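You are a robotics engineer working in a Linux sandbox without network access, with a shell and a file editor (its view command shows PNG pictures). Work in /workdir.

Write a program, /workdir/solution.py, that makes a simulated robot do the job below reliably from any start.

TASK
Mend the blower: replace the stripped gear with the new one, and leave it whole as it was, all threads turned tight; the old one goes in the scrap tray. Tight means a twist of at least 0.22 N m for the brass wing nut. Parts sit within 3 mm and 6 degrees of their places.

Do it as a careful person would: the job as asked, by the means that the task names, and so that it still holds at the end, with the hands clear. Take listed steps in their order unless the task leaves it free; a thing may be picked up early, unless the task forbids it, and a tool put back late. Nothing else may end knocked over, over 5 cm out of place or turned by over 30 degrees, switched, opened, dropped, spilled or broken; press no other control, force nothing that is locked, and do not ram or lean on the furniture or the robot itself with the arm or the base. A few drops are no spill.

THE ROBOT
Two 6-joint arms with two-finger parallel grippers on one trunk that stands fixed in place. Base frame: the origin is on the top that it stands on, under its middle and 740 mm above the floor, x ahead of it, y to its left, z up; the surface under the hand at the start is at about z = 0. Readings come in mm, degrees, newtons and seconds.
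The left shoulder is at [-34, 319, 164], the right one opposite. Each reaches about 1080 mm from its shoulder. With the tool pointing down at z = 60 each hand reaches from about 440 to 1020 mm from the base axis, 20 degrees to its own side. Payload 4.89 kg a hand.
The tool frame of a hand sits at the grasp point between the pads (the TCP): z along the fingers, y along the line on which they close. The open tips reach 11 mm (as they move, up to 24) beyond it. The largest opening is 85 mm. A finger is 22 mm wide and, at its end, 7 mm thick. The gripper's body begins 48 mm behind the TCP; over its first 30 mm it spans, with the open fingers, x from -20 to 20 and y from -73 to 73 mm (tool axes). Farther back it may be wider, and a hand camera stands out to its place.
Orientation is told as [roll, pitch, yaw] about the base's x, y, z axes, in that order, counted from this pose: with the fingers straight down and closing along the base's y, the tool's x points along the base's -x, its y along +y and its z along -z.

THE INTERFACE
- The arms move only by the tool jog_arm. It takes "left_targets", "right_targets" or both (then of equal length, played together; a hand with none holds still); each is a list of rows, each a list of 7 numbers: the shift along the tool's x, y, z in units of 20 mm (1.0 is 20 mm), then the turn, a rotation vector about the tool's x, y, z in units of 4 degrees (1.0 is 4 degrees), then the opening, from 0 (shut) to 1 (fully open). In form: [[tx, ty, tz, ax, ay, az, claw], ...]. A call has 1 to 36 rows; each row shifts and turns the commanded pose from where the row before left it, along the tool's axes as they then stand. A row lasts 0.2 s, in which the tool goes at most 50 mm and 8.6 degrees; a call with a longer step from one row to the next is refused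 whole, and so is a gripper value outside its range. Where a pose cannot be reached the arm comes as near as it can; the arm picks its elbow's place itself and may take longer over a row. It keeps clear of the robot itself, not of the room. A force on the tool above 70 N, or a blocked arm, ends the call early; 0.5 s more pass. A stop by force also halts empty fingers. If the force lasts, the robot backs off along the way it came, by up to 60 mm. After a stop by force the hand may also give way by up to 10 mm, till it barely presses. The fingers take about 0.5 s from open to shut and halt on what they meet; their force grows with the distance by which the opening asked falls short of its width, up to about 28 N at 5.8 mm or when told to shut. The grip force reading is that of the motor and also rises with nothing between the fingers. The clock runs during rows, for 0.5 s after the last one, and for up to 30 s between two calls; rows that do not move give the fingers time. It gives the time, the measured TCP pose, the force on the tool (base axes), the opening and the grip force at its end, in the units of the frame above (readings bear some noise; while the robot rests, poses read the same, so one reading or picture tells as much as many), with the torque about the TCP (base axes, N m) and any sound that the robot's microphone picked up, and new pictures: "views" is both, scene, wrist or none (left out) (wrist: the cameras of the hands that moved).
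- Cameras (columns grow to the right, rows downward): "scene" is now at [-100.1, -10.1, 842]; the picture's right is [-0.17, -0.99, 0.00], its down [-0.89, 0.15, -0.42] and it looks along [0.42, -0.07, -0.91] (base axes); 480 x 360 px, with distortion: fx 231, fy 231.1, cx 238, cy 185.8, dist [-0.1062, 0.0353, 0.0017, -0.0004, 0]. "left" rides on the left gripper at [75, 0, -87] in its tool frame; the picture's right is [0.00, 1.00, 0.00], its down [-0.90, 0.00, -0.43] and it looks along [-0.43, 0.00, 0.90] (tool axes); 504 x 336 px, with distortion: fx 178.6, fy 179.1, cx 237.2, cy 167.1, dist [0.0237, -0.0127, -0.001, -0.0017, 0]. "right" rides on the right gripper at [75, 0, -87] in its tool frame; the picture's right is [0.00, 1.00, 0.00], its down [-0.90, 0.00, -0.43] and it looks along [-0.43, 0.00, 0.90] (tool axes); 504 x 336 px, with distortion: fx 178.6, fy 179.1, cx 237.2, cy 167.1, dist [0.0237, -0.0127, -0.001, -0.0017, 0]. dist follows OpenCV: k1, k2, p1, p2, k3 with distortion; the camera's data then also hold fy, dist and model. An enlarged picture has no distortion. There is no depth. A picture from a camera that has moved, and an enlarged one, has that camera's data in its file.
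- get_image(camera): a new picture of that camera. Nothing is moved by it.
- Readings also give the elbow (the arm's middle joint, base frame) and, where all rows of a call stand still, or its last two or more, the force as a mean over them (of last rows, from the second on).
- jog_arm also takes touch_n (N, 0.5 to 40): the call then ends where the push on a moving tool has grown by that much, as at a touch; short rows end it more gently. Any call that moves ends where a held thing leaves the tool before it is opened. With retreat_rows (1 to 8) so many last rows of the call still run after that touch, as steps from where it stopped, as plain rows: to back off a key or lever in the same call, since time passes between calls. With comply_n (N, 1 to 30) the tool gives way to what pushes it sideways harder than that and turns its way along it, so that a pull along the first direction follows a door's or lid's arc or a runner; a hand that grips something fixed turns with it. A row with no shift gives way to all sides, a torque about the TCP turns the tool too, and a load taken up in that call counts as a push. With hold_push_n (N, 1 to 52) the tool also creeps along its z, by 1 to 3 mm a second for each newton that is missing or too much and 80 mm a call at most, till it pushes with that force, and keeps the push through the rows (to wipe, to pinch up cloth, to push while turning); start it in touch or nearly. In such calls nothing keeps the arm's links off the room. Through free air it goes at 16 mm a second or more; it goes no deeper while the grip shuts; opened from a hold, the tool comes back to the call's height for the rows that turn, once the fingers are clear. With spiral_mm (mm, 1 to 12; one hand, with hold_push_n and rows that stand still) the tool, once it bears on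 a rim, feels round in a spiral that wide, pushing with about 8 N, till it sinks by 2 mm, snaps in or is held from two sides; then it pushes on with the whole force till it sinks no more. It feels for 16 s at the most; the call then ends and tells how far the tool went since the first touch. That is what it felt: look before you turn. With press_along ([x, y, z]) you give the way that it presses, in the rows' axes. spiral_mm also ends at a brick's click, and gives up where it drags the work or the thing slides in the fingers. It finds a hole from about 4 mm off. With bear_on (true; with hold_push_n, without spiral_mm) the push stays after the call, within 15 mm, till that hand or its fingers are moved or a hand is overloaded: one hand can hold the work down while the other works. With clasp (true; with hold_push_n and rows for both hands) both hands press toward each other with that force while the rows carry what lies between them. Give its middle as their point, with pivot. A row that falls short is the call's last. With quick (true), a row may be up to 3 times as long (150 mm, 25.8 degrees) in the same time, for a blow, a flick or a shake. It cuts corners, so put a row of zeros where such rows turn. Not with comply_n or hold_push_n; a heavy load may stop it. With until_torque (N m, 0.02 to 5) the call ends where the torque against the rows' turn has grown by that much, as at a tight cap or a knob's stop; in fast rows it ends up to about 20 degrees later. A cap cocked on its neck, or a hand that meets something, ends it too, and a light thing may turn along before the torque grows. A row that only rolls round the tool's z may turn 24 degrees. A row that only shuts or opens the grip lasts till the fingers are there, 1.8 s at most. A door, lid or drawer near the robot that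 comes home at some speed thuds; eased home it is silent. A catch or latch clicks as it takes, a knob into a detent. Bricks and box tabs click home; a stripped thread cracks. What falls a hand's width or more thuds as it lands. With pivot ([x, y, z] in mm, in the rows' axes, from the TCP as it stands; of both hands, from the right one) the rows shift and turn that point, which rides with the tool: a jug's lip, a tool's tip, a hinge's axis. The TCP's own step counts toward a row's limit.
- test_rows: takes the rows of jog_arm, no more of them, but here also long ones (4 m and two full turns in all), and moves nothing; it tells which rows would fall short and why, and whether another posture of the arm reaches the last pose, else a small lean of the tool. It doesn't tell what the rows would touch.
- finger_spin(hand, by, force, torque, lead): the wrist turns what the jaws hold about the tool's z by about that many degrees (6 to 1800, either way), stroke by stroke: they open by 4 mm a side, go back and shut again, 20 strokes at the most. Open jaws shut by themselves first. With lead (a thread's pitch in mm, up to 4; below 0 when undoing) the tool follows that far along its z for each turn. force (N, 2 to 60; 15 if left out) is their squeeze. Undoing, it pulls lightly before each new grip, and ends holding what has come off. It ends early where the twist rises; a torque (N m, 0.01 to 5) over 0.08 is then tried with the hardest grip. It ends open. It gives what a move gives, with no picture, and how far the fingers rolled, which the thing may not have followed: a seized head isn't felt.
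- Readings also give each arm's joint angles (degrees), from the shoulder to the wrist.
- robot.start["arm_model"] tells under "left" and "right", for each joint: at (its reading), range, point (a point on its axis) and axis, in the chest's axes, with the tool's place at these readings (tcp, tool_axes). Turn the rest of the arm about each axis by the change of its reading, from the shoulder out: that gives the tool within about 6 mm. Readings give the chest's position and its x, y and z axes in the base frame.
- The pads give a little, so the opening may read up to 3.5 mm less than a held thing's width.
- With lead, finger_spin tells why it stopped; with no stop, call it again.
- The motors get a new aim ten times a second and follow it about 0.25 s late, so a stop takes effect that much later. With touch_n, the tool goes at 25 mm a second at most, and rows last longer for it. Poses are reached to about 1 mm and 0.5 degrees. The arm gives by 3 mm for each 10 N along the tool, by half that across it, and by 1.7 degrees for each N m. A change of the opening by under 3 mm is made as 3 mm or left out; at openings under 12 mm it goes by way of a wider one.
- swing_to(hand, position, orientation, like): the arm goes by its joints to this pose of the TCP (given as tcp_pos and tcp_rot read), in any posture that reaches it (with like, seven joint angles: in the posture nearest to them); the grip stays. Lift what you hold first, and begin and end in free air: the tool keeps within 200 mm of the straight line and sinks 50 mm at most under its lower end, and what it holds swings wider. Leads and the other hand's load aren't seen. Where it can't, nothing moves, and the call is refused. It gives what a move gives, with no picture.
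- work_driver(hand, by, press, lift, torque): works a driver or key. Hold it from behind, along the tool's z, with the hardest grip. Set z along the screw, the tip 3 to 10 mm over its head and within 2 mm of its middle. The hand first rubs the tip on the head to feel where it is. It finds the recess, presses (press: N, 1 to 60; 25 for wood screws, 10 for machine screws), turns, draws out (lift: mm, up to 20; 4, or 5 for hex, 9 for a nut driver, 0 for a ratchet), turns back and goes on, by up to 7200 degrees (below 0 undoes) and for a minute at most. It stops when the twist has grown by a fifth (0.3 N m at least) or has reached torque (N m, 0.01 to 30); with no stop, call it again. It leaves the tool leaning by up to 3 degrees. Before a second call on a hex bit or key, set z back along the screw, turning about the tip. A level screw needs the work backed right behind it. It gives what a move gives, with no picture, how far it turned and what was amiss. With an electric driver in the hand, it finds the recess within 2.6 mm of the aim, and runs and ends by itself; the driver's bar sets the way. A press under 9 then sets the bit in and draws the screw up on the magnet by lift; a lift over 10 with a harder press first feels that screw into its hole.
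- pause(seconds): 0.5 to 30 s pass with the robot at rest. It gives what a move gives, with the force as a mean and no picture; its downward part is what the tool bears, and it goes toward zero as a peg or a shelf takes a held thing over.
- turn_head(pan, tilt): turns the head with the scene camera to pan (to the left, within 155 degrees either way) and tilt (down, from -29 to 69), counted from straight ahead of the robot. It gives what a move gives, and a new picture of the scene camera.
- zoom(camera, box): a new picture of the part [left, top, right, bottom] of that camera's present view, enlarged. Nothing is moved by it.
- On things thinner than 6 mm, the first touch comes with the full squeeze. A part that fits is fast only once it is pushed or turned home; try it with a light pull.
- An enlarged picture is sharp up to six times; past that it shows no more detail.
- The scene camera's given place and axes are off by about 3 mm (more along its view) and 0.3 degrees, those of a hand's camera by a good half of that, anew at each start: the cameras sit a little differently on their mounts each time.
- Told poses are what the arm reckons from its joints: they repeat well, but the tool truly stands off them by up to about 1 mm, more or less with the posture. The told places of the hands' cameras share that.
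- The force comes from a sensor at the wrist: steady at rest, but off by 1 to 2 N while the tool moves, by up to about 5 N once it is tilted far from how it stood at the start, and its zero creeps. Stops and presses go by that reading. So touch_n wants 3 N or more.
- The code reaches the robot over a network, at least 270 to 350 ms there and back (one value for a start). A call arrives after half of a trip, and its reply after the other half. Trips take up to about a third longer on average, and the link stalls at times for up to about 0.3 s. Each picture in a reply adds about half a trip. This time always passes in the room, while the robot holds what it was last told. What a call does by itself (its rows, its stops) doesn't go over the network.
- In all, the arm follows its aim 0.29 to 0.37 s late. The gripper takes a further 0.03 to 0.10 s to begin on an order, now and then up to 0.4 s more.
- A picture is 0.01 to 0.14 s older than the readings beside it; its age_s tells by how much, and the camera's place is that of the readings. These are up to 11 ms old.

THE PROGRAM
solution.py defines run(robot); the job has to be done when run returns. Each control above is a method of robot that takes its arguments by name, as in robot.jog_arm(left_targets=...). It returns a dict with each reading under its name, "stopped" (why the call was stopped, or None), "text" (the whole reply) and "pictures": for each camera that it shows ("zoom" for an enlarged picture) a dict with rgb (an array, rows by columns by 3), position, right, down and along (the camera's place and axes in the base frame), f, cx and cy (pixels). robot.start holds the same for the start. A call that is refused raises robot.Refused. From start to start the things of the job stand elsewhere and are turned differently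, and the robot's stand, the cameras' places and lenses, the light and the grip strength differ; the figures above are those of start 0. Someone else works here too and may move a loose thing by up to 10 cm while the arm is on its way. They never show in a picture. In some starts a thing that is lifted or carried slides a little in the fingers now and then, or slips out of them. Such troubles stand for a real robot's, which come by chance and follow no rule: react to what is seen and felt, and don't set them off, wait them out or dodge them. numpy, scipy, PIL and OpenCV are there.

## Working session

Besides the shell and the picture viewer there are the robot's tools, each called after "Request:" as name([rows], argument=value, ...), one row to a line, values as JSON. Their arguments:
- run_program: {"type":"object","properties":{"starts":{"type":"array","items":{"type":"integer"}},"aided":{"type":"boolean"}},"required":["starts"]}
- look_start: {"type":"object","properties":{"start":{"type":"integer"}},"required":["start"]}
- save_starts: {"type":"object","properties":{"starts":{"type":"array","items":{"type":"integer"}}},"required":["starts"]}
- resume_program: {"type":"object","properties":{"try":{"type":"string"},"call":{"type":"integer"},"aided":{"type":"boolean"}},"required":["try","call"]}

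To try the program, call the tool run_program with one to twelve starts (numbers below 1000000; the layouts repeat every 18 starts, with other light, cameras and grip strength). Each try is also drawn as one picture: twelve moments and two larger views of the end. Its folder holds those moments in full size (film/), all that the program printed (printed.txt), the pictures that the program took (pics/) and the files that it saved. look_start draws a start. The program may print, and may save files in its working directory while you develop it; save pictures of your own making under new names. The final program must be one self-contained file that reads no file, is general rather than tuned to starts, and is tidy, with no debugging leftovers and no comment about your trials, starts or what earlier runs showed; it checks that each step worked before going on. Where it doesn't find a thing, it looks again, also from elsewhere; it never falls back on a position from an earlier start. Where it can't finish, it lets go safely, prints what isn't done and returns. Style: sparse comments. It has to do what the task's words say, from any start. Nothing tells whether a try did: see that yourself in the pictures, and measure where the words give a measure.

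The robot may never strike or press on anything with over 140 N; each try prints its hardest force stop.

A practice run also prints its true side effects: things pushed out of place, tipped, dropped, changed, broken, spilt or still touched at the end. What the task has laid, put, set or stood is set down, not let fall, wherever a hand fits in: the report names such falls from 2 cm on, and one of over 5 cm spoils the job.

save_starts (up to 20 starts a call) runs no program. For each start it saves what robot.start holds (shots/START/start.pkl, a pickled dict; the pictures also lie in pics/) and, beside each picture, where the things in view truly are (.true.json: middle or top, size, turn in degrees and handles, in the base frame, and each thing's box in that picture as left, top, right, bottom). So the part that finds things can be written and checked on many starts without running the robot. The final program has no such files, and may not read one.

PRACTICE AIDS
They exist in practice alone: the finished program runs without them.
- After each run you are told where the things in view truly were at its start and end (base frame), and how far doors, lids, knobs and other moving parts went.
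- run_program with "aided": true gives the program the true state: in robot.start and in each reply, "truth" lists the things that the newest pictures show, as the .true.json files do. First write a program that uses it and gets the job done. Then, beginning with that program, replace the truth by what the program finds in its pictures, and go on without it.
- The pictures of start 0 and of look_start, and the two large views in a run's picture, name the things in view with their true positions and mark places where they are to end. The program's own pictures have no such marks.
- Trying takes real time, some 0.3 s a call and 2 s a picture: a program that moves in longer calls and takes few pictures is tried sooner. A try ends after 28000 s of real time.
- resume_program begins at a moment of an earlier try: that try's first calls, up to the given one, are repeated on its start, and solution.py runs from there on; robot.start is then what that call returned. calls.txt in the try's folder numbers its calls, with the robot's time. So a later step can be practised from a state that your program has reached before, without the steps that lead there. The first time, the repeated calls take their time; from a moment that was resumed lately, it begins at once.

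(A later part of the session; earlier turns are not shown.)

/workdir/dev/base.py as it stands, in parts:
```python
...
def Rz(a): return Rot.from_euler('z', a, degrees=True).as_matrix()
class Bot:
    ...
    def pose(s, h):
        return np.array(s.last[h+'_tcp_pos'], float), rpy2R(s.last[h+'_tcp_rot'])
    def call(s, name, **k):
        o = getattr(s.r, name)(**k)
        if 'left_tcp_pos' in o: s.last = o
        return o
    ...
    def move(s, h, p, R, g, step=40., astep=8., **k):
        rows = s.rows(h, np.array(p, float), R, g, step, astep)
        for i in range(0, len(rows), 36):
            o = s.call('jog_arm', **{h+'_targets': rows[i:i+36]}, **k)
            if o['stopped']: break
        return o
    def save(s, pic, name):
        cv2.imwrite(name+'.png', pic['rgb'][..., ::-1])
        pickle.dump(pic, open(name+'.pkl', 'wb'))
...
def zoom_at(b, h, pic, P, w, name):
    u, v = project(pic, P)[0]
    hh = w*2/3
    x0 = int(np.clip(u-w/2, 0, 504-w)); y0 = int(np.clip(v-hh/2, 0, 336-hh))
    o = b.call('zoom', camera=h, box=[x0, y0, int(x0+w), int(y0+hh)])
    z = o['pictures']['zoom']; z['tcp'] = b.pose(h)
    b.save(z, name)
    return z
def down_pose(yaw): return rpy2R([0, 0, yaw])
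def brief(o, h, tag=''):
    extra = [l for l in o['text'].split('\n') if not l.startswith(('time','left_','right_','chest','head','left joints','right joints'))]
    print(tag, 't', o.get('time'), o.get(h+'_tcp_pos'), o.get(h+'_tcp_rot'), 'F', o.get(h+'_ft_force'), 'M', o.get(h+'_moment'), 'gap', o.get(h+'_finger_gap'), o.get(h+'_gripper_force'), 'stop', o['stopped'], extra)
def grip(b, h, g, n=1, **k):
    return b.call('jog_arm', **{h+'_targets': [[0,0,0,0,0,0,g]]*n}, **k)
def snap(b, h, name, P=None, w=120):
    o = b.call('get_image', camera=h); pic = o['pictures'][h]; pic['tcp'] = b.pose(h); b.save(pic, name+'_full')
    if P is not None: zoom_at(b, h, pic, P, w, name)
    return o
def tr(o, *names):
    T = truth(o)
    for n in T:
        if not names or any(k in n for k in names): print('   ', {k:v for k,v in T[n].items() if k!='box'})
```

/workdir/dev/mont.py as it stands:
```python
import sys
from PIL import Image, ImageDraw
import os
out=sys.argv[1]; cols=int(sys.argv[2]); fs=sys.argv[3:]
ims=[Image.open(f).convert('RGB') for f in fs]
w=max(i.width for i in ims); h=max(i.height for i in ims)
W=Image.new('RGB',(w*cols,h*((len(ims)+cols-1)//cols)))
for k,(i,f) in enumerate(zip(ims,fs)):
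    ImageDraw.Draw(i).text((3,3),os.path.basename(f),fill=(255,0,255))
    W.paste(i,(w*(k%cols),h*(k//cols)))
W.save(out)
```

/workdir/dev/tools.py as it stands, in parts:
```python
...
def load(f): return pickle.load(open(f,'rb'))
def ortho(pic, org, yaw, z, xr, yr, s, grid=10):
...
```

Request:
run_program(starts=[8], aided=true)

```text
start 8: the program ran to its end; ended at 84 s after 36 calls; force stops 0; side effects: none; picture: runs/004_start8/film.png
truly, at the start (base frame, mm): blower housing middle [350.0, 173.0, 58.0], turned -110.0 degrees; new gear middle [360.0, -306.0, 13.0], turned -92.0 degrees; crank wheel middle [317.0, 104.0, 97.0], turned -110.0 degrees; gear cover middle [330.0, 140.0, 92.0], turned -110.0 degrees; hand crank middle [303.0, 64.0, 153.0], turned -110.0 degrees; brass wing nut middle [337.0, 158.0, 113.0], turned -110.0 degrees; scrap tray top [277.0, 470.0, 4.0], turned -90.0 degrees; leaflet middle [632.0, -206.0, 133.0], turned -90.0 degrees
truly, at the end (base frame, mm): blower housing middle [350.0, 173.0, 58.0], turned -110.0 degrees; new gear middle [360.0, -306.0, 13.0], turned -92.0 degrees; crank wheel middle [317.0, 104.0, 97.0], turned -110.0 degrees; gear cover middle [330.0, 140.0, 92.0], turned -110.0 degrees; hand crank middle [479.0, 255.0, 28.0], turned -87.0 degrees; brass wing nut middle [337.0, 158.0, 114.0], turned -110.0 degrees; scrap tray top [277.0, 470.0, 4.0], turned -90.0 degrees; scrap tray middle [277.0, 470.0, 12.0], turned -90.0 degrees; leaflet middle [632.0, -206.0, 133.0], turned -90.0 degrees
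: [303.0, 64.0, 198.0], 'size': [104.0, 22.0, 62.0], 'yaw': -110.0, 'tilt': 3, 'foot_top_z': [165.0, 231.0]}
 t 23.8 [479.9, 300.7, 190.1] [0.1, 0.1, -90.1] F [0.1, 0.5, -1.2] M [-0.05, 0.01, -0.02] gap 19.9 26.7 stop None []
 t 25.6 [479.6, 299.6, 39.3] [-0.1, -0.1, -89.7] F [0.1, 0.7, -1.2] M [-0.06, 0.01, 0.0] gap 19.9 27.4 stop None []
set t 27.7 [479.2, 299.3, 24.2] [-0.1, 0.0, -89.7] F [0.1, 0.4, 0.8] M [-0.04, -0.01, 0.01] gap 19.9 27.4 stop stopped in row 1 (left hand): the force on the tool changed by as much as was asked; the commanded pose now lies on the row's line, as far along as the tool got ["stopped in row 1 (left hand): the force on the tool changed by as much as was asked; the commanded pose now lies on the row's line, as far along as the tool got"]
    {'name': 'crank wheel', 'centre': [317.0, 104.0, 97.0], 'size': [74.0, 74.0, 86.0], 'yaw': -110.0, 'tilt': 0, 'foot_top_z': [54.0, 141.0]}
    {'name': 'hand crank', 'centre': [479.0, 257.0, 33.0], 'size': [104.0, 22.0, 62.0], 'yaw': -90.0, 'tilt': 3, 'foot_top_z': [0.0, 66.0]}
open t 30.3 [479.2, 299.3, 24.1] [-0.1, 0.0, -89.7] F [-0.2, 0.5, -0.1] M [-0.07, -0.03, 0.02] gap 46.4 0.1 stop None []
 t 31.9 [480.3, 300.5, 119.8] [0.0, 0.0, -90.2] F [0.3, 0.4, -0.5] M [-0.08, 0.04, -0.01] gap 46.4 0.0 stop None []
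    {'name': 'crank wheel', 'centre': [317.0, 104.0, 97.0], 'size': [74.0, 74.0, 86.0], 'yaw': -110.0, 'tilt': 0, 'foot_top_z': [54.0, 141.0]}
    {'name': 'hand crank', 'centre': [479.0, 255.0, 28.0], 'size': [104.0, 22.0, 62.0], 'yaw': -87.0, 'tilt': 6, 'foot_top_z': [-8.0, 64.0]}
 t 34.6 [479.8, 299.6, 200.4] [0.0, 0.0, -90.2] F [0.1, 0.3, -0.4] M [-0.05, 0.01, 0.0] gap 59.6 0.1 stop None []
 t 37.5 [337.4, 158.4, 200.5] [0.1, 0.1, -19.7] F [1.1, 0.8, 0.0] M [-0.12, 0.16, -0.01] gap 59.6 0.0 stop None []
 t 42.5 [337.3, 157.6, 128.7] [-0.1, 0.1, -19.9] F [0.3, 0.3, 0.1] M [-0.06, 0.02, 0.0] gap 59.2 0.1 stop None []
shut t 43.9 [337.7, 158.5, 129.4] [0.1, -0.1, -20.1] F [2.9, 4.3, 0.1] M [0.06, 0.03, 0.03] gap 41.6 26.4 stop None []
    {'name': 'brass wing nut', 'centre': [337.0, 158.0, 113.0], 'size': [42.0, 19.0, 21.0], 'yaw': -110.0, 'tilt': 0, 'foot_top_z': [102.0, 123.0]}
spin t 82.7 [337.8, 158.6, 130.7] [-0.3, -0.4, -20.3] F [0.4, 0.1, 0.0] M [-0.01, 0.05, -0.01] gap 61.5 0.1 stop None ['fingers rolled: -360.0', 'strokes: 4']
    {'name': 'brass wing nut', 'centre': [337.0, 158.0, 114.0], 'size': [42.0, 19.0, 21.0], 'yaw': -110.0, 'tilt': 0, 'foot_top_z': [103.0, 124.0]}
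```

```bash
cd /workdir/runs/004_start8; cat printed.txt | head -22; cat calls.txt | tail -12; python3 ../../dev/mont.py /tmp/m.png 3 [a-h].png g_full.png
```

```text
above t 3.6 [316.3, 104.3, 240.2] [0.0, 0.2, -110.1] F [-0.4, 0.2, 0.1] M [-0.04, -0.06, 0.0] gap 47.2 0.1 stop None []
 t 5.0 [318.2, 103.5, 174.5] [-0.1, -0.1, -110.0] F [1.1, 0.9, -0.1] M [-0.14, 0.14, 0.01] gap 47.2 0.0 stop None []
down t 8.4 [317.3, 104.0, 144.6] [0.0, -0.1, -110.0] F [-0.1, 1.0, -0.2] M [-0.14, -0.01, 0.01] gap 47.2 0.0 stop None []
shut t 10.5 [317.3, 104.1, 144.5] [0.1, 0.0, -110.0] F [-0.3, 0.4, -0.1] M [-0.06, -0.04, 0.01] gap 19.9 26.7 stop None []
pause t 11.9 [317.3, 104.1, 144.5] [0.1, 0.0, -110.0] F [0.1, 0.5, -0.1] M [-0.06, 0.01, 0.0] gap 19.9 27.0 stop None []
    {'name': 'crank wheel', 'centre': [317.0, 104.0, 97.0], 'size': [74.0, 74.0, 86.0], 'yaw': -110.0, 'tilt': 0, 'foot_top_z': [54.0, 141.0]}
    {'name': 'hand crank', 'centre': [303.0, 64.0, 153.0], 'size': [104.0, 22.0, 62.0], 'yaw': -110.0, 'tilt': 3, 'foot_top_z': [120.0, 187.0]}
lift t 14.2 [317.4, 104.1, 149.3] [0.1, 0.0, -110.0] F [0.2, 0.8, -1.5] M [-0.1, 0.01, -0.02] gap 19.9 27.4 stop None []
lift t 15.6 [317.1, 104.1, 154.6] [0.1, 0.0, -110.0] F [0.7, 1.3, -1.1] M [-0.16, 0.08, -0.01] gap 19.9 26.7 stop None []
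lift t 16.8 [317.4, 104.1, 159.3] [0.1, 0.0, -110.0] F [0.7, 0.9, -1.2] M [-0.1, 0.1, -0.02] gap 19.9 26.1 stop None []
lift t 18.5 [317.3, 104.4, 169.8] [0.1, 0.0, -110.0] F [0.6, 1.3, -1.4] M [-0.18, 0.06, -0.01] gap 19.9 27.0 stop None []
lift t 20.2 [317.5, 103.6, 189.0] [0.1, 0.0, -110.0] F [-0.1, 0.3, -1.3] M [-0.03, -0.02, -0.01] gap 19.9 27.0 stop None []
    {'name': 'blower housing', 'centre': [350.0, 173.0, 58.0], 'size': [248.0, 171.0, 116.0], 'yaw': -110.0, 'tilt': 0, 'foot_top_z': [0.0, 116.0]}
    {'name': 'crank wheel', 'centre': [317.0, 104.0, 97.0], 'size': [74.0, 74.0, 86.0], 'yaw': -110.0, 'tilt': 0, 'foot_top_z': [54.0, 141.0]}
    {'name': 'hand crank', 'centre': [303.0, 64.0, 198.0], 'size': [104.0, 22.0, 62.0], 'yaw': -110.0, 'tilt': 3, 'foot_top_z': [165.0, 231.0]}
 t 23.8 [479.9, 300.7, 190.1] [0.1, 0.1, -90.1] F [0.1, 0.5, -1.2] M [-0.05, 0.01, -0.02] gap 19.9 26.7 stop None []
 t 25.6 [479.6, 299.6, 39.3] [-0.1, -0.1, -89.7] F [0.1, 0.7, -1.2] M [-0.06, 0.01, 0.0] gap 19.9 27.4 stop None []
set t 27.7 [479.2, 299.3, 24.2] [-0.1, 0.0, -89.7] F [0.1, 0.4, 0.8] M [-0.04, -0.01, 0.01] gap 19.9 27.4 stop stopped in row 1 (left hand): the force on the tool changed by as much as was asked; the commanded pose now lies on the row's line, as far along as the tool got ["stopped in row 1 (left hand): the force on the tool changed by as much as was asked; the commanded pose now lies on the row's line, as far along as the tool got"]
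    {'name': 'crank wheel', 'centre': [317.0, 104.0, 97.0], 'size': [74.0, 74.0, 86.0], 'yaw': -110.0, 'tilt': 0, 'foot_top_z': [54.0, 141.0]}
    {'name': 'hand crank', 'centre': [479.0, 257.0, 33.0], 'size': [104.0, 22.0, 62.0], 'yaw': -90.0, 'tilt': 3, 'foot_top_z': [0.0, 66.0]}
open t 30.3 [479.2, 299.3, 24.1] [-0.1, 0.0, -89.7] F [-0.2, 0.5, -0.1] M [-0.07, -0.03, 0.02] gap 46.4 0.1 stop None []
 t 31.9 [480.3, 300.5, 119.8] [0.0, 0.0, -90.2] F [0.3, 0.4, -0.5] M [-0.08, 0.04, -0.01] gap 46.4 0.0 stop None []
25 32.8 s zoom
26 34.6 s jog_arm
27 37.5 s jog_arm
28 37.9 s get_image
29 38.4 s zoom
30 42.5 s jog_arm
31 43.9 s jog_arm
32 44.2 s get_image
33 44.8 s zoom
34 82.7 s finger_spin
35 83.0 s get_image
36 83.6 s zoom
```

View /tmp/m.png

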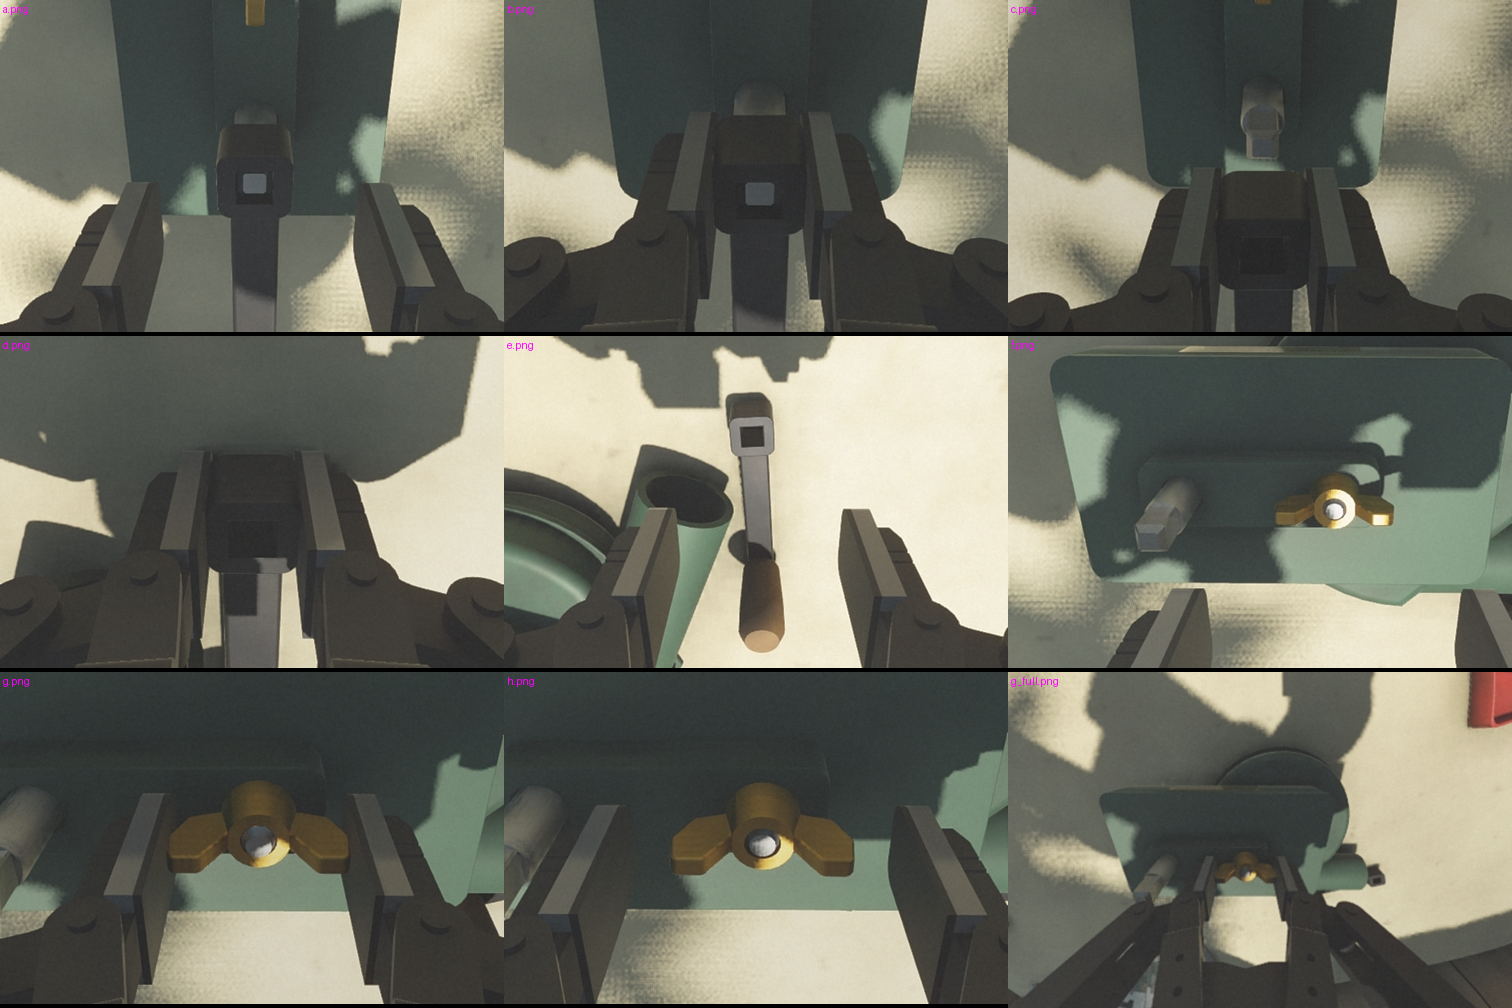

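View /workdir/runs/004_start8/film.png

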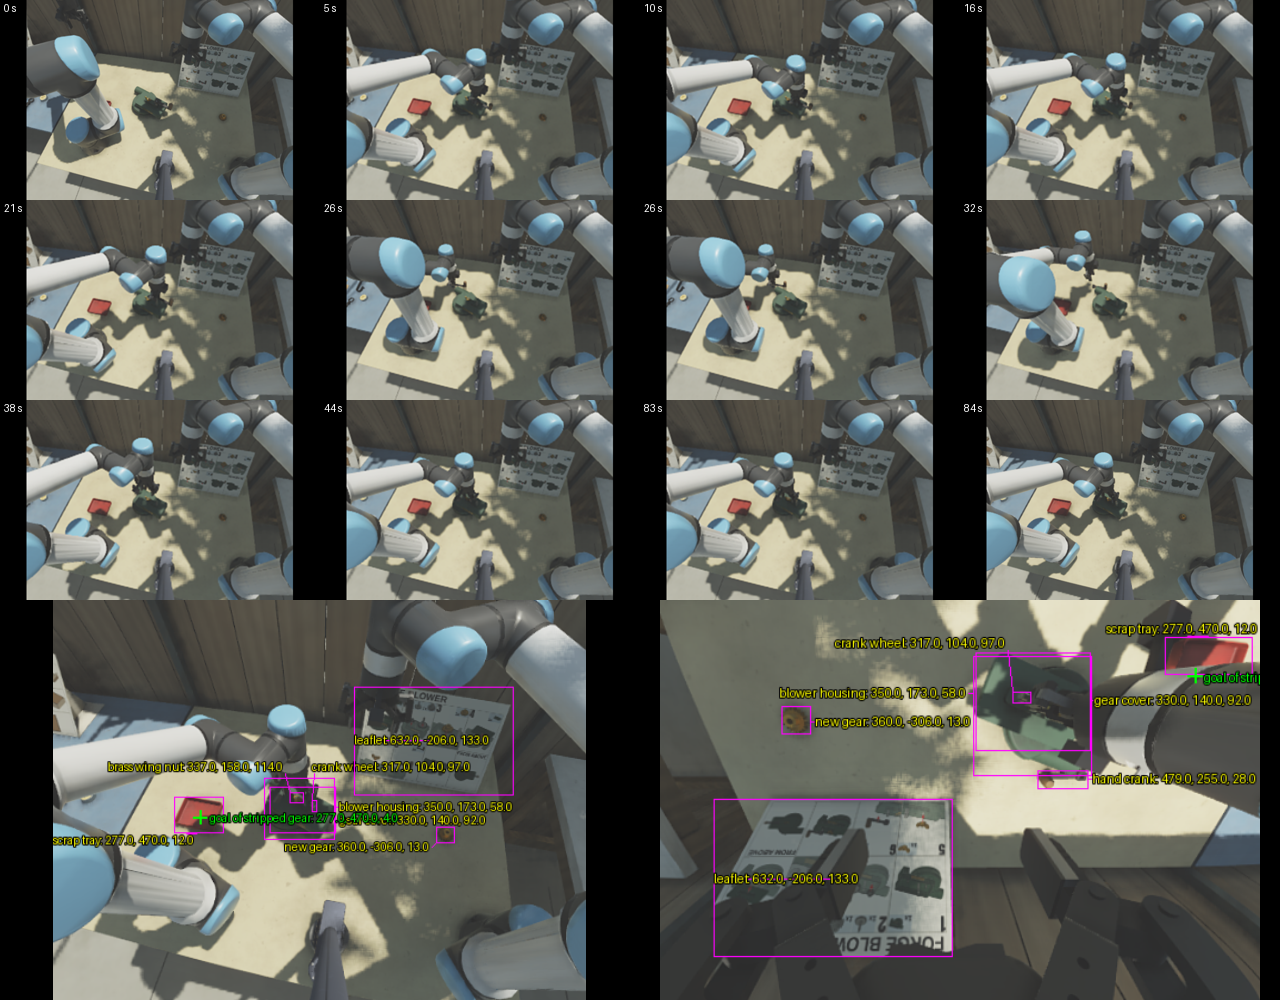

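```bash
cd /workdir; cat dev/base.py > solution.py; cat >> solution.py <<'EOF'
def run(robot):
    b = Bot(robot)
    h = 'left'
    yaw = -110; ax = Rz(yaw)
    W = lambda x, y, z: np.array([337, 158, 0]) + ax @ [x, y, z]
    for i in range(5):
        t=time.time()
        o = b.call('finger_spin', hand=h, by=-1080, lead=-1.25); brief(o,h,'spin'); print(time.time()-t)
        tr(snap(b,h,f'h{i}',W(0,0,115),170),'nut')
        if b.last[h+'_gripper_force']>3: break
EOF
```

```text
(no output)
```

Request:
resume_program(try="004_start8", call=36, aided=true)

```text
start 8: the program ran to its end; ended at 251 s after 9 calls; force stops 0; side effects: blower nut is still touched; picture: runs/005_start8/film.png
truly, at the start (base frame, mm): blower housing middle [350.0, 173.0, 58.0], turned -110.0 degrees; new gear middle [360.0, -306.0, 13.0], turned -92.0 degrees; crank wheel middle [317.0, 104.0, 97.0], turned -110.0 degrees; gear cover middle [330.0, 140.0, 92.0], turned -110.0 degrees; hand crank middle [303.0, 64.0, 153.0], turned -110.0 degrees; brass wing nut middle [337.0, 158.0, 113.0], turned -110.0 degrees; scrap tray top [277.0, 470.0, 4.0], turned -90.0 degrees; leaflet middle [632.0, -206.0, 133.0], turned -90.0 degrees
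truly, at the end (base frame, mm): blower housing middle [350.0, 173.0, 58.0], turned -110.0 degrees; new gear middle [360.0, -306.0, 13.0], turned -92.0 degrees; crank wheel middle [317.0, 104.0, 97.0], turned -110.0 degrees; gear cover middle [330.0, 140.0, 92.0], turned -110.0 degrees; hand crank middle [479.0, 255.0, 28.0], turned -87.0 degrees; brass wing nut middle [337.0, 158.0, 125.0], turned 39.0 degrees; scrap tray top [277.0, 470.0, 4.0], turned -90.0 degrees; scrap tray middle [277.0, 470.0, 12.0], turned -90.0 degrees; leaflet middle [632.0, -206.0, 133.0], turned -90.0 degrees
spin t 152.5 [337.3, 158.8, 133.7] [-0.1, 0.5, 129.3] F [-0.3, 0.4, 0.0] M [-0.06, -0.04, -0.01] gap 61.1 0.1 stop None ['fingers rolled: -870.0', 'strokes: 6']
105.73885321617126
    {'name': 'brass wing nut', 'centre': [337.0, 158.0, 117.0], 'size': [42.0, 19.0, 21.0], 'yaw': 39.0, 'tilt': 0, 'foot_top_z': [106.0, 127.0]}
spin t 216.1 [337.2, 158.7, 136.3] [-0.5, 0.2, 129.5] F [0.3, -0.1, -0.5] M [0.0, 0.05, -0.01] gap 61.1 0.1 stop None ['fingers rolled: -720.0', 'strokes: 5']
119.22989869117737
    {'name': 'brass wing nut', 'centre': [337.0, 158.0, 119.0], 'size': [42.0, 19.0, 21.0], 'yaw': 38.0, 'tilt': 0, 'foot_top_z': [109.0, 130.0]}
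spin t 249.5 [337.2, 158.5, 142.7] [0.0, 0.1, 129.8] F [-0.4, -0.3, -1.0] M [0.04, -0.06, -0.02] gap 41.6 26.8 stop it has come off its thread and is still held ['fingers rolled: -360.0', 'strokes: 3', 'stopped: it has come off its thread and is still held']
50.30343008041382
    {'name': 'brass wing nut', 'centre': [337.0, 158.0, 125.0], 'size': [42.0, 19.0, 21.0], 'yaw': 39.0, 'tilt': 1, 'foot_top_z': [114.0, 136.0]}
```

```bash
cd /workdir; tail -4 runs/005_start8/calls.txt; cat dev/base.py > solution.py; cat >> solution.py <<'EOF'
def run(robot):
    b = Bot(robot)
    h = 'left'
    yaw = -110; ax = Rz(yaw)
    W = lambda x, y, z: np.array([337, 158, 0]) + ax @ [x, y, z]
    p, R = b.pose(h)
    o = b.move(h, p+[0,0,12], R, 0, step=6); brief(o,h)
    snap(b,h,'a',W(0,0,122),84)
    o = b.move(h, p+[0,0,60], R, 0); brief(o,h)
    R = down_pose(0)
    o = b.move(h, [360,340,200], R, 0); brief(o,h)
    for i in range(2): o = b.call('pause', seconds=0.5); brief(o,h,'pause')
    o = b.move(h, [360,340,38], R, 0); brief(o,h)
    o = b.move(h, [360,340,18], R, 0, touch_n=3); brief(o,h,'set')
    o = grip(b,h,0.7); brief(o,h,'open')
    o = b.move(h, [435,340,80], R, 0.7); brief(o,h)
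    tr(snap(b,h,'b',[360,340,10],84),'nut')
    o = b.move(h, [435,340,200], R, 0.7)
    R = down_pose(yaw)
    o = b.move(h, W(24,0,200), R, 0.55); brief(o,h)
    snap(b,h,'c',W(25,0,110),170)
    o = b.move(h, W(24,0,130), R, 0.55); brief(o,h)
    o = b.move(h, W(24,0,115), R, 0.55, touch_n=4); brief(o,h)
    o = grip(b,h,0); brief(o,h,'shut')
    tr(snap(b,h,'d',W(25,0,100),250),'cover')
    p, R = b.pose(h)
    for dz in (5,12,25,40,70):
        o = b.move(h, p+[0,0,dz], R, 0, step=5); brief(o,h,'lift')
    tr(snap(b,h,'e',W(25,0,150),330),'cover','housing','wheel','gear')
    R = down_pose(-90)
    o = b.move(h, [400,-60,190], R, 0); brief(o,h)
    o = b.move(h, [400,-60,45], R, 0); brief(o,h)
    o = b.move(h, [400,-60,20], R, 0, touch_n=5); brief(o,h,'set')
    o = grip(b,h,0.55); brief(o,h,'open')
    o = b.move(h, [400,-135,100], R, 0.55); brief(o,h)
    tr(snap(b,h,'f',[400,-60,20],250),'cover')
    o = b.move(h, [400,-135,200], R, 1); brief(o,h)
    k=0
    for tyaw, cam, tz in [(yaw, (0,0), 180), (yaw+90, (0,0), 170), (yaw+90, (0,-90), 170), (yaw+180, (0,0), 170), (yaw+180, (70,0), 170)]:
        R = down_pose(tyaw)
        p = W(cam[0], cam[1], tz) - R @ [75,0,0]
        o = b.move(h, p, R, 1.0, views='wrist'); brief(o,h)
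        pic = o['pictures'][h]; b.save(pic, f'v{k}_full')
        zoom_at(b, h, pic, W(20,0,70), 220, f'v{k}_a')
        zoom_at(b, h, pic, W(0,0,75), 84, f'v{k}_b')
        k += 1
    tr(o)
EOF
```

```text
42 217.1 s zoom
43 249.5 s finger_spin
44 250.0 s get_image
45 250.6 s zoom
```

Request:
resume_program(try="005_start8", call=45, aided=true)

```text
start 8: the program ran to its end; ended at 319 s after 52 calls; force stops 0; side effects: none; picture: runs/006_start8/film.png
truly, at the start (base frame, mm): blower housing middle [350.0, 173.0, 58.0], turned -110.0 degrees; new gear middle [360.0, -306.0, 13.0], turned -92.0 degrees; crank wheel middle [317.0, 104.0, 97.0], turned -110.0 degrees; gear cover middle [330.0, 140.0, 92.0], turned -110.0 degrees; hand crank middle [303.0, 64.0, 153.0], turned -110.0 degrees; brass wing nut middle [337.0, 158.0, 113.0], turned -110.0 degrees; scrap tray top [277.0, 470.0, 4.0], turned -90.0 degrees; leaflet middle [632.0, -206.0, 133.0], turned -90.0 degrees
truly, at the end (base frame, mm): blower housing middle [350.0, 173.0, 58.0], turned -110.0 degrees; fan pinion middle [350.0, 193.0, 67.0], turned -110.0 degrees; new gear middle [360.0, -306.0, 13.0], turned -92.0 degrees; crank wheel middle [317.0, 104.0, 97.0], turned -110.0 degrees; gear cover middle [460.0, 73.0, 10.0], turned -136.0 degrees; hand crank middle [479.0, 255.0, 28.0], turned -87.0 degrees; brass wing nut middle [360.0, 340.0, 11.0], turned -91.0 degrees; stripped gear middle [337.0, 158.0, 67.0], turned -110.0 degrees; scrap tray top [277.0, 470.0, 4.0], turned -90.0 degrees; scrap tray middle [277.0, 470.0, 12.0], turned -90.0 degrees; leaflet middle [632.0, -206.0, 133.0], turned -90.0 degrees
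d as far as the arm can: row 1 (row 1: the arm would meet the other arm; short by 35.0 mm and 2.0 degrees)']
    {'name': 'gear cover', 'centre': [460.0, 73.0, 10.0], 'size': [172.0, 96.0, 20.0], 'yaw': -136.0, 'tilt': 0, 'foot_top_z': [0.0, 20.0]}
 t 301.1 [344.4, 90.1, 186.4] [0.1, -0.1, -105.6] F [1.0, 0.7, -0.4] M [-0.1, 0.12, 0.0] gap 85.3 0.1 stop None ['left hand out of reach, approached as far as the arm can: row 1 (row 1: the arm would meet the other arm; short by 39.0 mm and 3.0 degrees)']
 t 302.3 [312.0, 88.0, 180.0] [0.1, -0.1, -109.6] F [0.9, 0.0, -0.1] M [0.0, 0.14, -0.01] gap 85.3 0.1 stop None []
 t 307.1 [407.3, 132.1, 170.3] [-0.2, 0.1, -20.3] F [0.2, 0.2, 0.2] M [-0.03, 0.02, 0.01] gap 85.3 0.1 stop None []
 t 310.1 [322.8, 163.1, 169.8] [0.5, -0.2, -19.9] F [0.0, 0.1, 0.1] M [0.0, 0.0, 0.0] gap 85.3 0.0 stop None []
 t 314.8 [363.0, 228.1, 169.9] [0.3, 0.4, 70.1] F [0.1, 0.3, 0.0] M [-0.06, 0.0, -0.01] gap 85.3 0.0 stop None []
 t 317.4 [338.3, 161.8, 170.1] [0.1, -0.5, 70.0] F [0.1, 0.8, -0.6] M [-0.13, 0.0, -0.02] gap 85.3 0.1 stop None []
    {'name': 'blower housing', 'centre': [350.0, 173.0, 58.0], 'size': [248.0, 171.0, 116.0], 'yaw': -110.0, 'tilt': 0, 'foot_top_z': [0.0, 116.0]}
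    {'name': 'fan pinion', 'centre': [350.0, 193.0, 67.0], 'size': [33.0, 33.0, 25.0], 'yaw': -110.0, 'tilt': 0, 'foot_top_z': [54.0, 79.0]}
    {'name': 'new gear', 'centre': [360.0, -306.0, 13.0], 'size': [49.0, 49.0, 25.0], 'yaw': -92.0, 'tilt': 0, 'foot_top_z': [0.0, 25.0]}
    {'name': 'crank wheel', 'centre': [317.0, 104.0, 97.0], 'size': [74.0, 74.0, 86.0], 'yaw': -110.0, 'tilt': 0, 'foot_top_z': [54.0, 141.0]}
    {'name': 'gear cover', 'centre': [460.0, 73.0, 10.0], 'size': [172.0, 96.0, 20.0], 'yaw': -136.0, 'tilt': 0, 'foot_top_z': [0.0, 20.0]}
    {'name': 'hand crank', 'centre': [479.0, 255.0, 28.0], 'size': [104.0, 22.0, 62.0], 'yaw': -87.0, 'tilt': 6, 'foot_top_z': [-8.0, 64.0]}
    {'name': 'brass wing nut', 'centre': [360.0, 340.0, 11.0], 'size': [42.0, 19.0, 21.0], 'yaw': -91.0, 'tilt': 0, 'foot_top_z': [0.0, 21.0]}
    {'name': 'stripped gear', 'centre': [337.0, 158.0, 67.0], 'size': [49.0, 49.0, 25.0], 'yaw': -110.0, 'tilt': 0, 'foot_top_z': [54.0, 79.0]}
    {'name': 'scrap tray', 'centre': [277.0, 470.0, 12.0], 'size': [130.0, 100.0, 24.0], 'yaw': -90.0, 'tilt': 0, 'foot_top_z': [0.0, 24.0]}
    {'name': 'leaflet', 'centre': [632.0, -206.0, 133.0], 'size': [420.0, 193.0, 265.0], 'yaw': -90.0, 'tilt': 0, 'foot_top_z': [0.0, 265.0]}
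```

```bash
cd /workdir/runs/006_start8; cut -c1-260 printed.txt | head -40; cat calls.txt | tail -3; python3 ../../dev/mont.py /tmp/m.png 4 [a-f].png v?_[ab].png
```

```text
 t 252.2 [337.1, 158.8, 154.7] [0.0, 0.1, 129.8] F [-0.3, 0.5, -1.3] M [-0.08, -0.05, -0.01] gap 41.6 26.9 stop None []
 t 254.7 [337.5, 159.3, 203.2] [0.0, 0.1, 129.8] F [-0.2, 0.6, -0.1] M [-0.09, -0.02, 0.0] gap 41.6 26.6 stop None []
 t 259.2 [360.4, 339.0, 199.5] [0.2, 0.3, 0.2] F [0.0, 0.1, -0.5] M [-0.02, -0.03, -0.01] gap 41.6 26.9 stop None []
pause t 260.6 [360.5, 339.1, 199.3] [0.2, 0.3, 0.3] F [-0.2, 0.3, -0.5] M [-0.06, -0.05, -0.01] gap 41.6 26.6 stop None []
pause t 262.0 [360.5, 339.1, 199.3] [0.2, 0.3, 0.3] F [-0.1, 0.0, -0.1] M [-0.01, -0.03, -0.01] gap 41.6 26.9 stop None []
 t 264.0 [359.9, 339.2, 38.1] [-0.2, -0.3, -0.1] F [-0.5, 0.3, -0.3] M [-0.02, -0.07, 0.0] gap 41.6 26.7 stop None []
set t 265.7 [359.6, 340.4, 27.5] [-0.2, -0.2, -0.1] F [0.4, 0.3, -0.1] M [-0.06, 0.06, 0.0] gap 41.6 26.8 stop stopped in row 1 (left hand): the force on the tool changed by as much as was asked; the commanded pose now lies on the row's line, as far along as t
open t 267.1 [360.6, 340.6, 27.8] [-0.2, -0.2, -0.1] F [-0.1, 0.1, 0.1] M [-0.03, -0.01, -0.01] gap 59.2 0.0 stop None []
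 t 268.8 [435.1, 339.3, 79.7] [0.3, 0.4, 0.0] F [-0.3, -0.4, 0.2] M [0.04, -0.05, -0.01] gap 59.2 0.0 stop None []
    {'name': 'brass wing nut', 'centre': [360.0, 340.0, 11.0], 'size': [42.0, 19.0, 21.0], 'yaw': -91.0, 'tilt': 0, 'foot_top_z': [0.0, 21.0]}
 t 275.6 [328.1, 135.6, 199.2] [0.0, 0.0, -110.1] F [0.4, 0.5, 0.2] M [-0.07, 0.04, -0.01] gap 47.2 0.0 stop None []
 t 278.1 [328.9, 135.7, 130.4] [-0.1, -0.1, -110.0] F [0.8, -0.2, 0.7] M [0.03, 0.09, 0.01] gap 47.2 0.0 stop None []
 t 279.8 [329.2, 135.6, 115.0] [0.0, -0.1, -110.0] F [-0.4, 0.2, 0.6] M [-0.03, -0.09, 0.0] gap 47.2 0.1 stop None []
shut t 281.8 [329.1, 135.6, 115.2] [0.0, -0.1, -110.0] F [-2.6, 1.2, 5.4] M [-0.11, 0.12, -0.11] gap 26.0 26.4 stop None []
    {'name': 'gear cover', 'centre': [330.0, 140.0, 92.0], 'size': [172.0, 96.0, 20.0], 'yaw': -110.0, 'tilt': 0, 'foot_top_z': [82.0, 102.0]}
lift t 284.2 [329.0, 135.7, 119.3] [0.0, -0.1, -110.0] F [0.3, 0.4, -3.2] M [-0.06, 0.04, -0.01] gap 26.0 26.8 stop None []
lift t 285.6 [329.0, 135.4, 127.9] [0.0, -0.1, -110.0] F [0.5, 0.5, -3.2] M [-0.09, 0.06, -0.02] gap 26.0 27.2 stop None []
lift t 287.2 [329.0, 135.6, 140.6] [0.0, -0.1, -110.0] F [-0.4, 0.6, -2.5] M [-0.11, -0.06, -0.02] gap 26.0 26.6 stop None []
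lift t 288.8 [329.8, 135.8, 155.1] [0.0, -0.1, -110.0] F [0.2, 0.4, -2.9] M [-0.07, 0.07, -0.03] gap 26.0 27.1 stop None []
lift t 291.2 [328.4, 135.1, 185.1] [0.0, -0.1, -110.0] F [-0.1, -0.4, -3.0] M [0.04, -0.02, -0.01] gap 26.0 26.5 stop None []
    {'name': 'blower housing', 'centre': [350.0, 173.0, 58.0], 'size': [248.0, 171.0, 116.0], 'yaw': -110.0, 'tilt': 0, 'foot_top_z': [0.0, 116.0]}
    {'name': 'new gear', 'centre': [360.0, -306.0, 13.0], 'size': [49.0, 49.0, 25.0], 'yaw': -92.0, 'tilt': 0, 'foot_top_z': [0.0, 25.0]}
    {'name': 'crank wheel', 'centre': [317.0, 104.0, 97.0], 'size': [74.0, 74.0, 86.0], 'yaw': -110.0, 'tilt': 0, 'foot_top_z': [54.0, 141.0]}
    {'name': 'gear cover', 'centre': [330.0, 139.0, 162.0], 'size': [172.0, 96.0, 20.0], 'yaw': -110.0, 'tilt': 0, 'foot_top_z': [152.0, 172.0]}
 t 293.8 [344.3, 89.9, 186.4] [0.1, -0.1, -105.6] F [0.9, 0.3, -2.7] M [-0.05, 0.12, -0.01] gap 26.0 27.1 stop None ['left hand out of reach, approached as far as the arm can: row 2 (row 2: the arm would meet the other arm; short by 22.0 mm and 2.0 degrees)']
 t 295.0 [344.4, 90.1, 186.4] [0.1, -0.1, -105.6] F [0.5, 0.3, -2.7] M [-0.06, 0.07, 0.0] gap 26.0 26.4 stop None ['left hand out of reach, approached as far as the arm can: row 1 (row 1: the arm would meet the other arm; short by 36.0 mm and 3.0 degrees)']
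set t 296.2 [344.4, 90.1, 186.4] [0.1, -0.1, -105.6] F [0.8, 0.1, -2.9] M [-0.03, 0.11, -0.01] gap 26.0 26.7 stop None ['left hand out of reach, approached as far as the arm can: row 1 (row 1: the arm would meet the other arm; short by 39.0 mm and 3.0 degrees)
open t 297.6 [344.4, 90.1, 186.4] [0.1, -0.1, -105.6] F [0.8, 0.6, -0.3] M [-0.09, 0.11, 0.0] gap 46.4 0.1 stop None []
 t 298.8 [344.4, 90.1, 186.4] [0.1, -0.1, -105.6] F [1.0, 1.1, 0.1] M [-0.17, 0.13, -0.01] gap 46.4 0.1 stop None ['left hand out of reach, approached as far as the arm can: row 1 (row 1: the arm would meet the other arm; short by 35.0 mm and 2.0 degrees)']
    {'name': 'gear cover', 'centre': [460.0, 73.0, 10.0], 'size': [172.0, 96.0, 20.0], 'yaw': -136.0, 'tilt': 0, 'foot_top_z': [0.0, 20.0]}
 t 301.1 [344.4, 90.1, 186.4] [0.1, -0.1, -105.6] F [1.0, 0.7, -0.4] M [-0.1, 0.12, 0.0] gap 85.3 0.1 stop None ['left hand out of reach, approached as far as the arm can: row 1 (row 1: the arm would meet the other arm; short by 39.0 mm and 3.0 degrees)']
 t 302.3 [312.0, 88.0, 180.0] [0.1, -0.1, -109.6] F [0.9, 0.0, -0.1] M [0.0, 0.14, -0.01] gap 85.3 0.1 stop None []
 t 307.1 [407.3, 132.1, 170.3] [-0.2, 0.1, -20.3] F [0.2, 0.2, 0.2] M [-0.03, 0.02, 0.01] gap 85.3 0.1 stop None []
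 t 310.1 [322.8, 163.1, 169.8] [0.5, -0.2, -19.9] F [0.0, 0.1, 0.1] M [0.0, 0.0, 0.0] gap 85.3 0.0 stop None []
 t 314.8 [363.0, 228.1, 169.9] [0.3, 0.4, 70.1] F [0.1, 0.3, 0.0] M [-0.06, 0.0, -0.01] gap 85.3 0.0 stop None []
 t 317.4 [338.3, 161.8, 170.1] [0.1, -0.5, 70.0] F [0.1, 0.8, -0.6] M [-0.13, 0.0, -0.02] gap 85.3 0.1 stop None []
    {'name': 'blower housing', 'centre': [350.0, 173.0, 58.0], 'size': [248.0, 171.0, 116.0], 'yaw': -110.0, 'tilt': 0, 'foot_top_z': [0.0, 116.0]}
    {'name': 'fan pinion', 'centre': [350.0, 193.0, 67.0], 'size': [33.0, 33.0, 25.0], 'yaw': -110.0, 'tilt': 0, 'foot_top_z': [54.0, 79.0]}
    {'name': 'new gear', 'centre': [360.0, -306.0, 13.0], 'size': [49.0, 49.0, 25.0], 'yaw': -92.0, 'tilt': 0, 'foot_top_z': [0.0, 25.0]}
    {'name': 'crank wheel', 'centre': [317.0, 104.0, 97.0], 'size': [74.0, 74.0, 86.0], 'yaw': -110.0, 'tilt': 0, 'foot_top_z': [54.0, 141.0]}
95 317.4 s jog_arm
96 318.1 s zoom
97 318.6 s zoom
```

View /tmp/m.png

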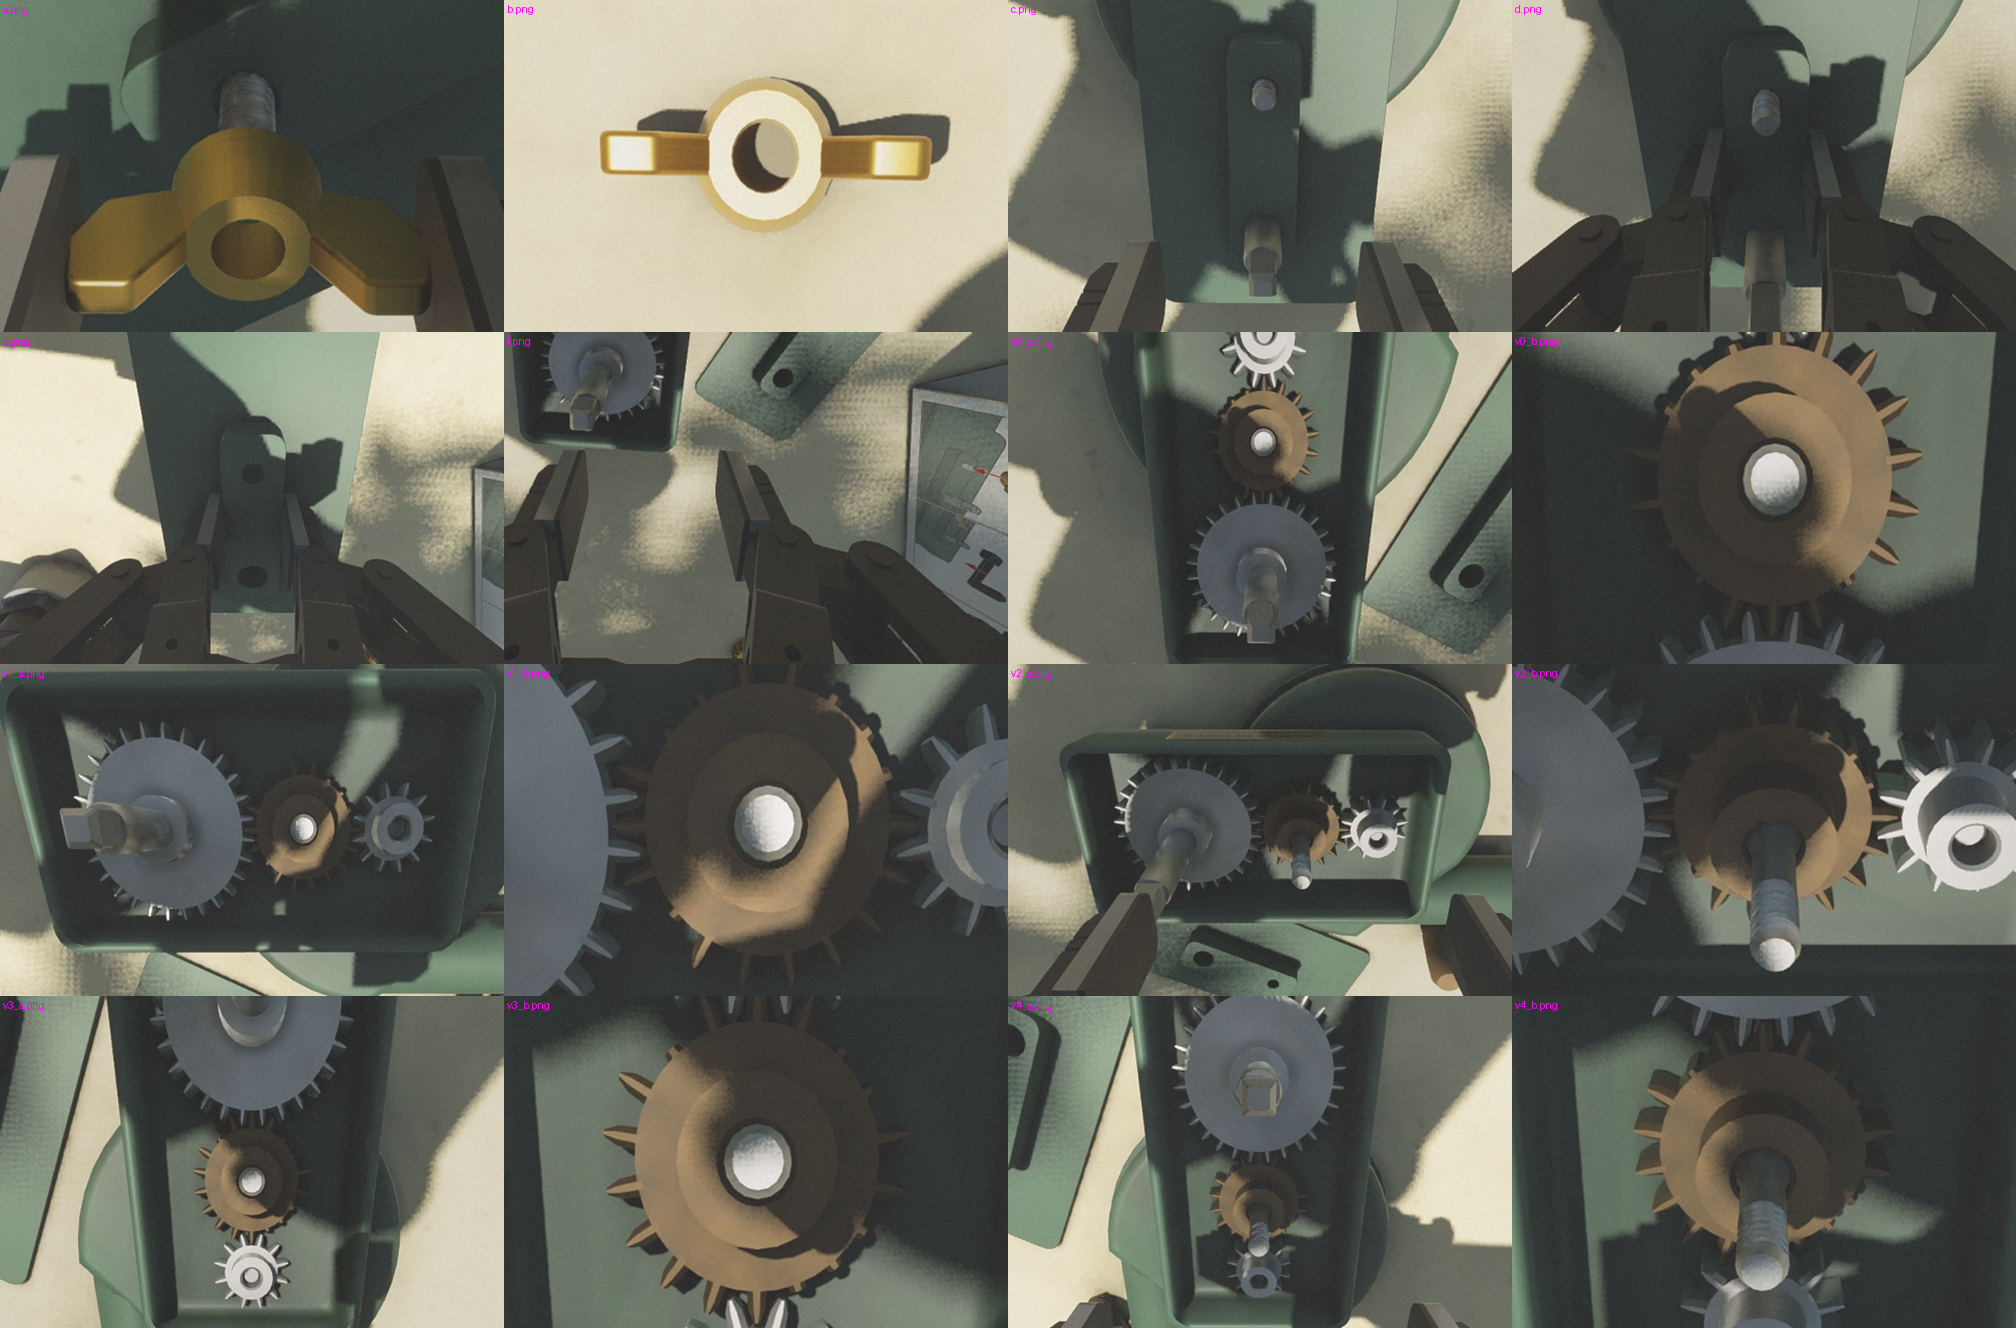

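```bash
cd /workdir; cat > dev/maps.py <<'EOF'
from tools import *
import json,glob
ims=[]
for i in range(18):
    s=load(f'/workdir/shots/{i}/start.pkl')
    T={}
    for f in glob.glob(f'/workdir/shots/{i}/pics/*.true.json'):
        for t in json.load(open(f))['things']: T[t['name']]=t
    sc=0.25
    im=ortho(s['pictures']['scene'],(0,0),-90,0,(-950,950),(-400,1000),sc,grid=200)
    px=lambda p:(int((950-p[1])*sc),int((1000-p[0])*sc))
    for y in (420,-420): cv2.circle(im,px((60,y)),int(75*sc),(255,0,255))
    t=T['leaflet']; c=np.array(t['centre']); pts=[px(c+Rz(t['yaw'])@[a*210,b*96,0]) for a,b in [(1,1),(1,-1),(-1,-1),(-1,1)]]
    cv2.polylines(im,[np.array(pts)],True,(0,255,255))
    for h in ('left','right'): cv2.drawMarker(im,px(s[h+'_tcp_pos']),(0,255,0),cv2.MARKER_TILTED_CROSS,8)
    cv2.putText(im,str(i),(5,20),0,0.7,(255,0,255),2)
    ims.append(im)
ims+= [ims[0]*0]*2
cv2.imwrite('/tmp/m.png',np.vstack([np.hstack(ims[k*4:k*4+4]) for k in range(5)]))
EOF
cd dev; python3 maps.py
```

```text
(no output)
```

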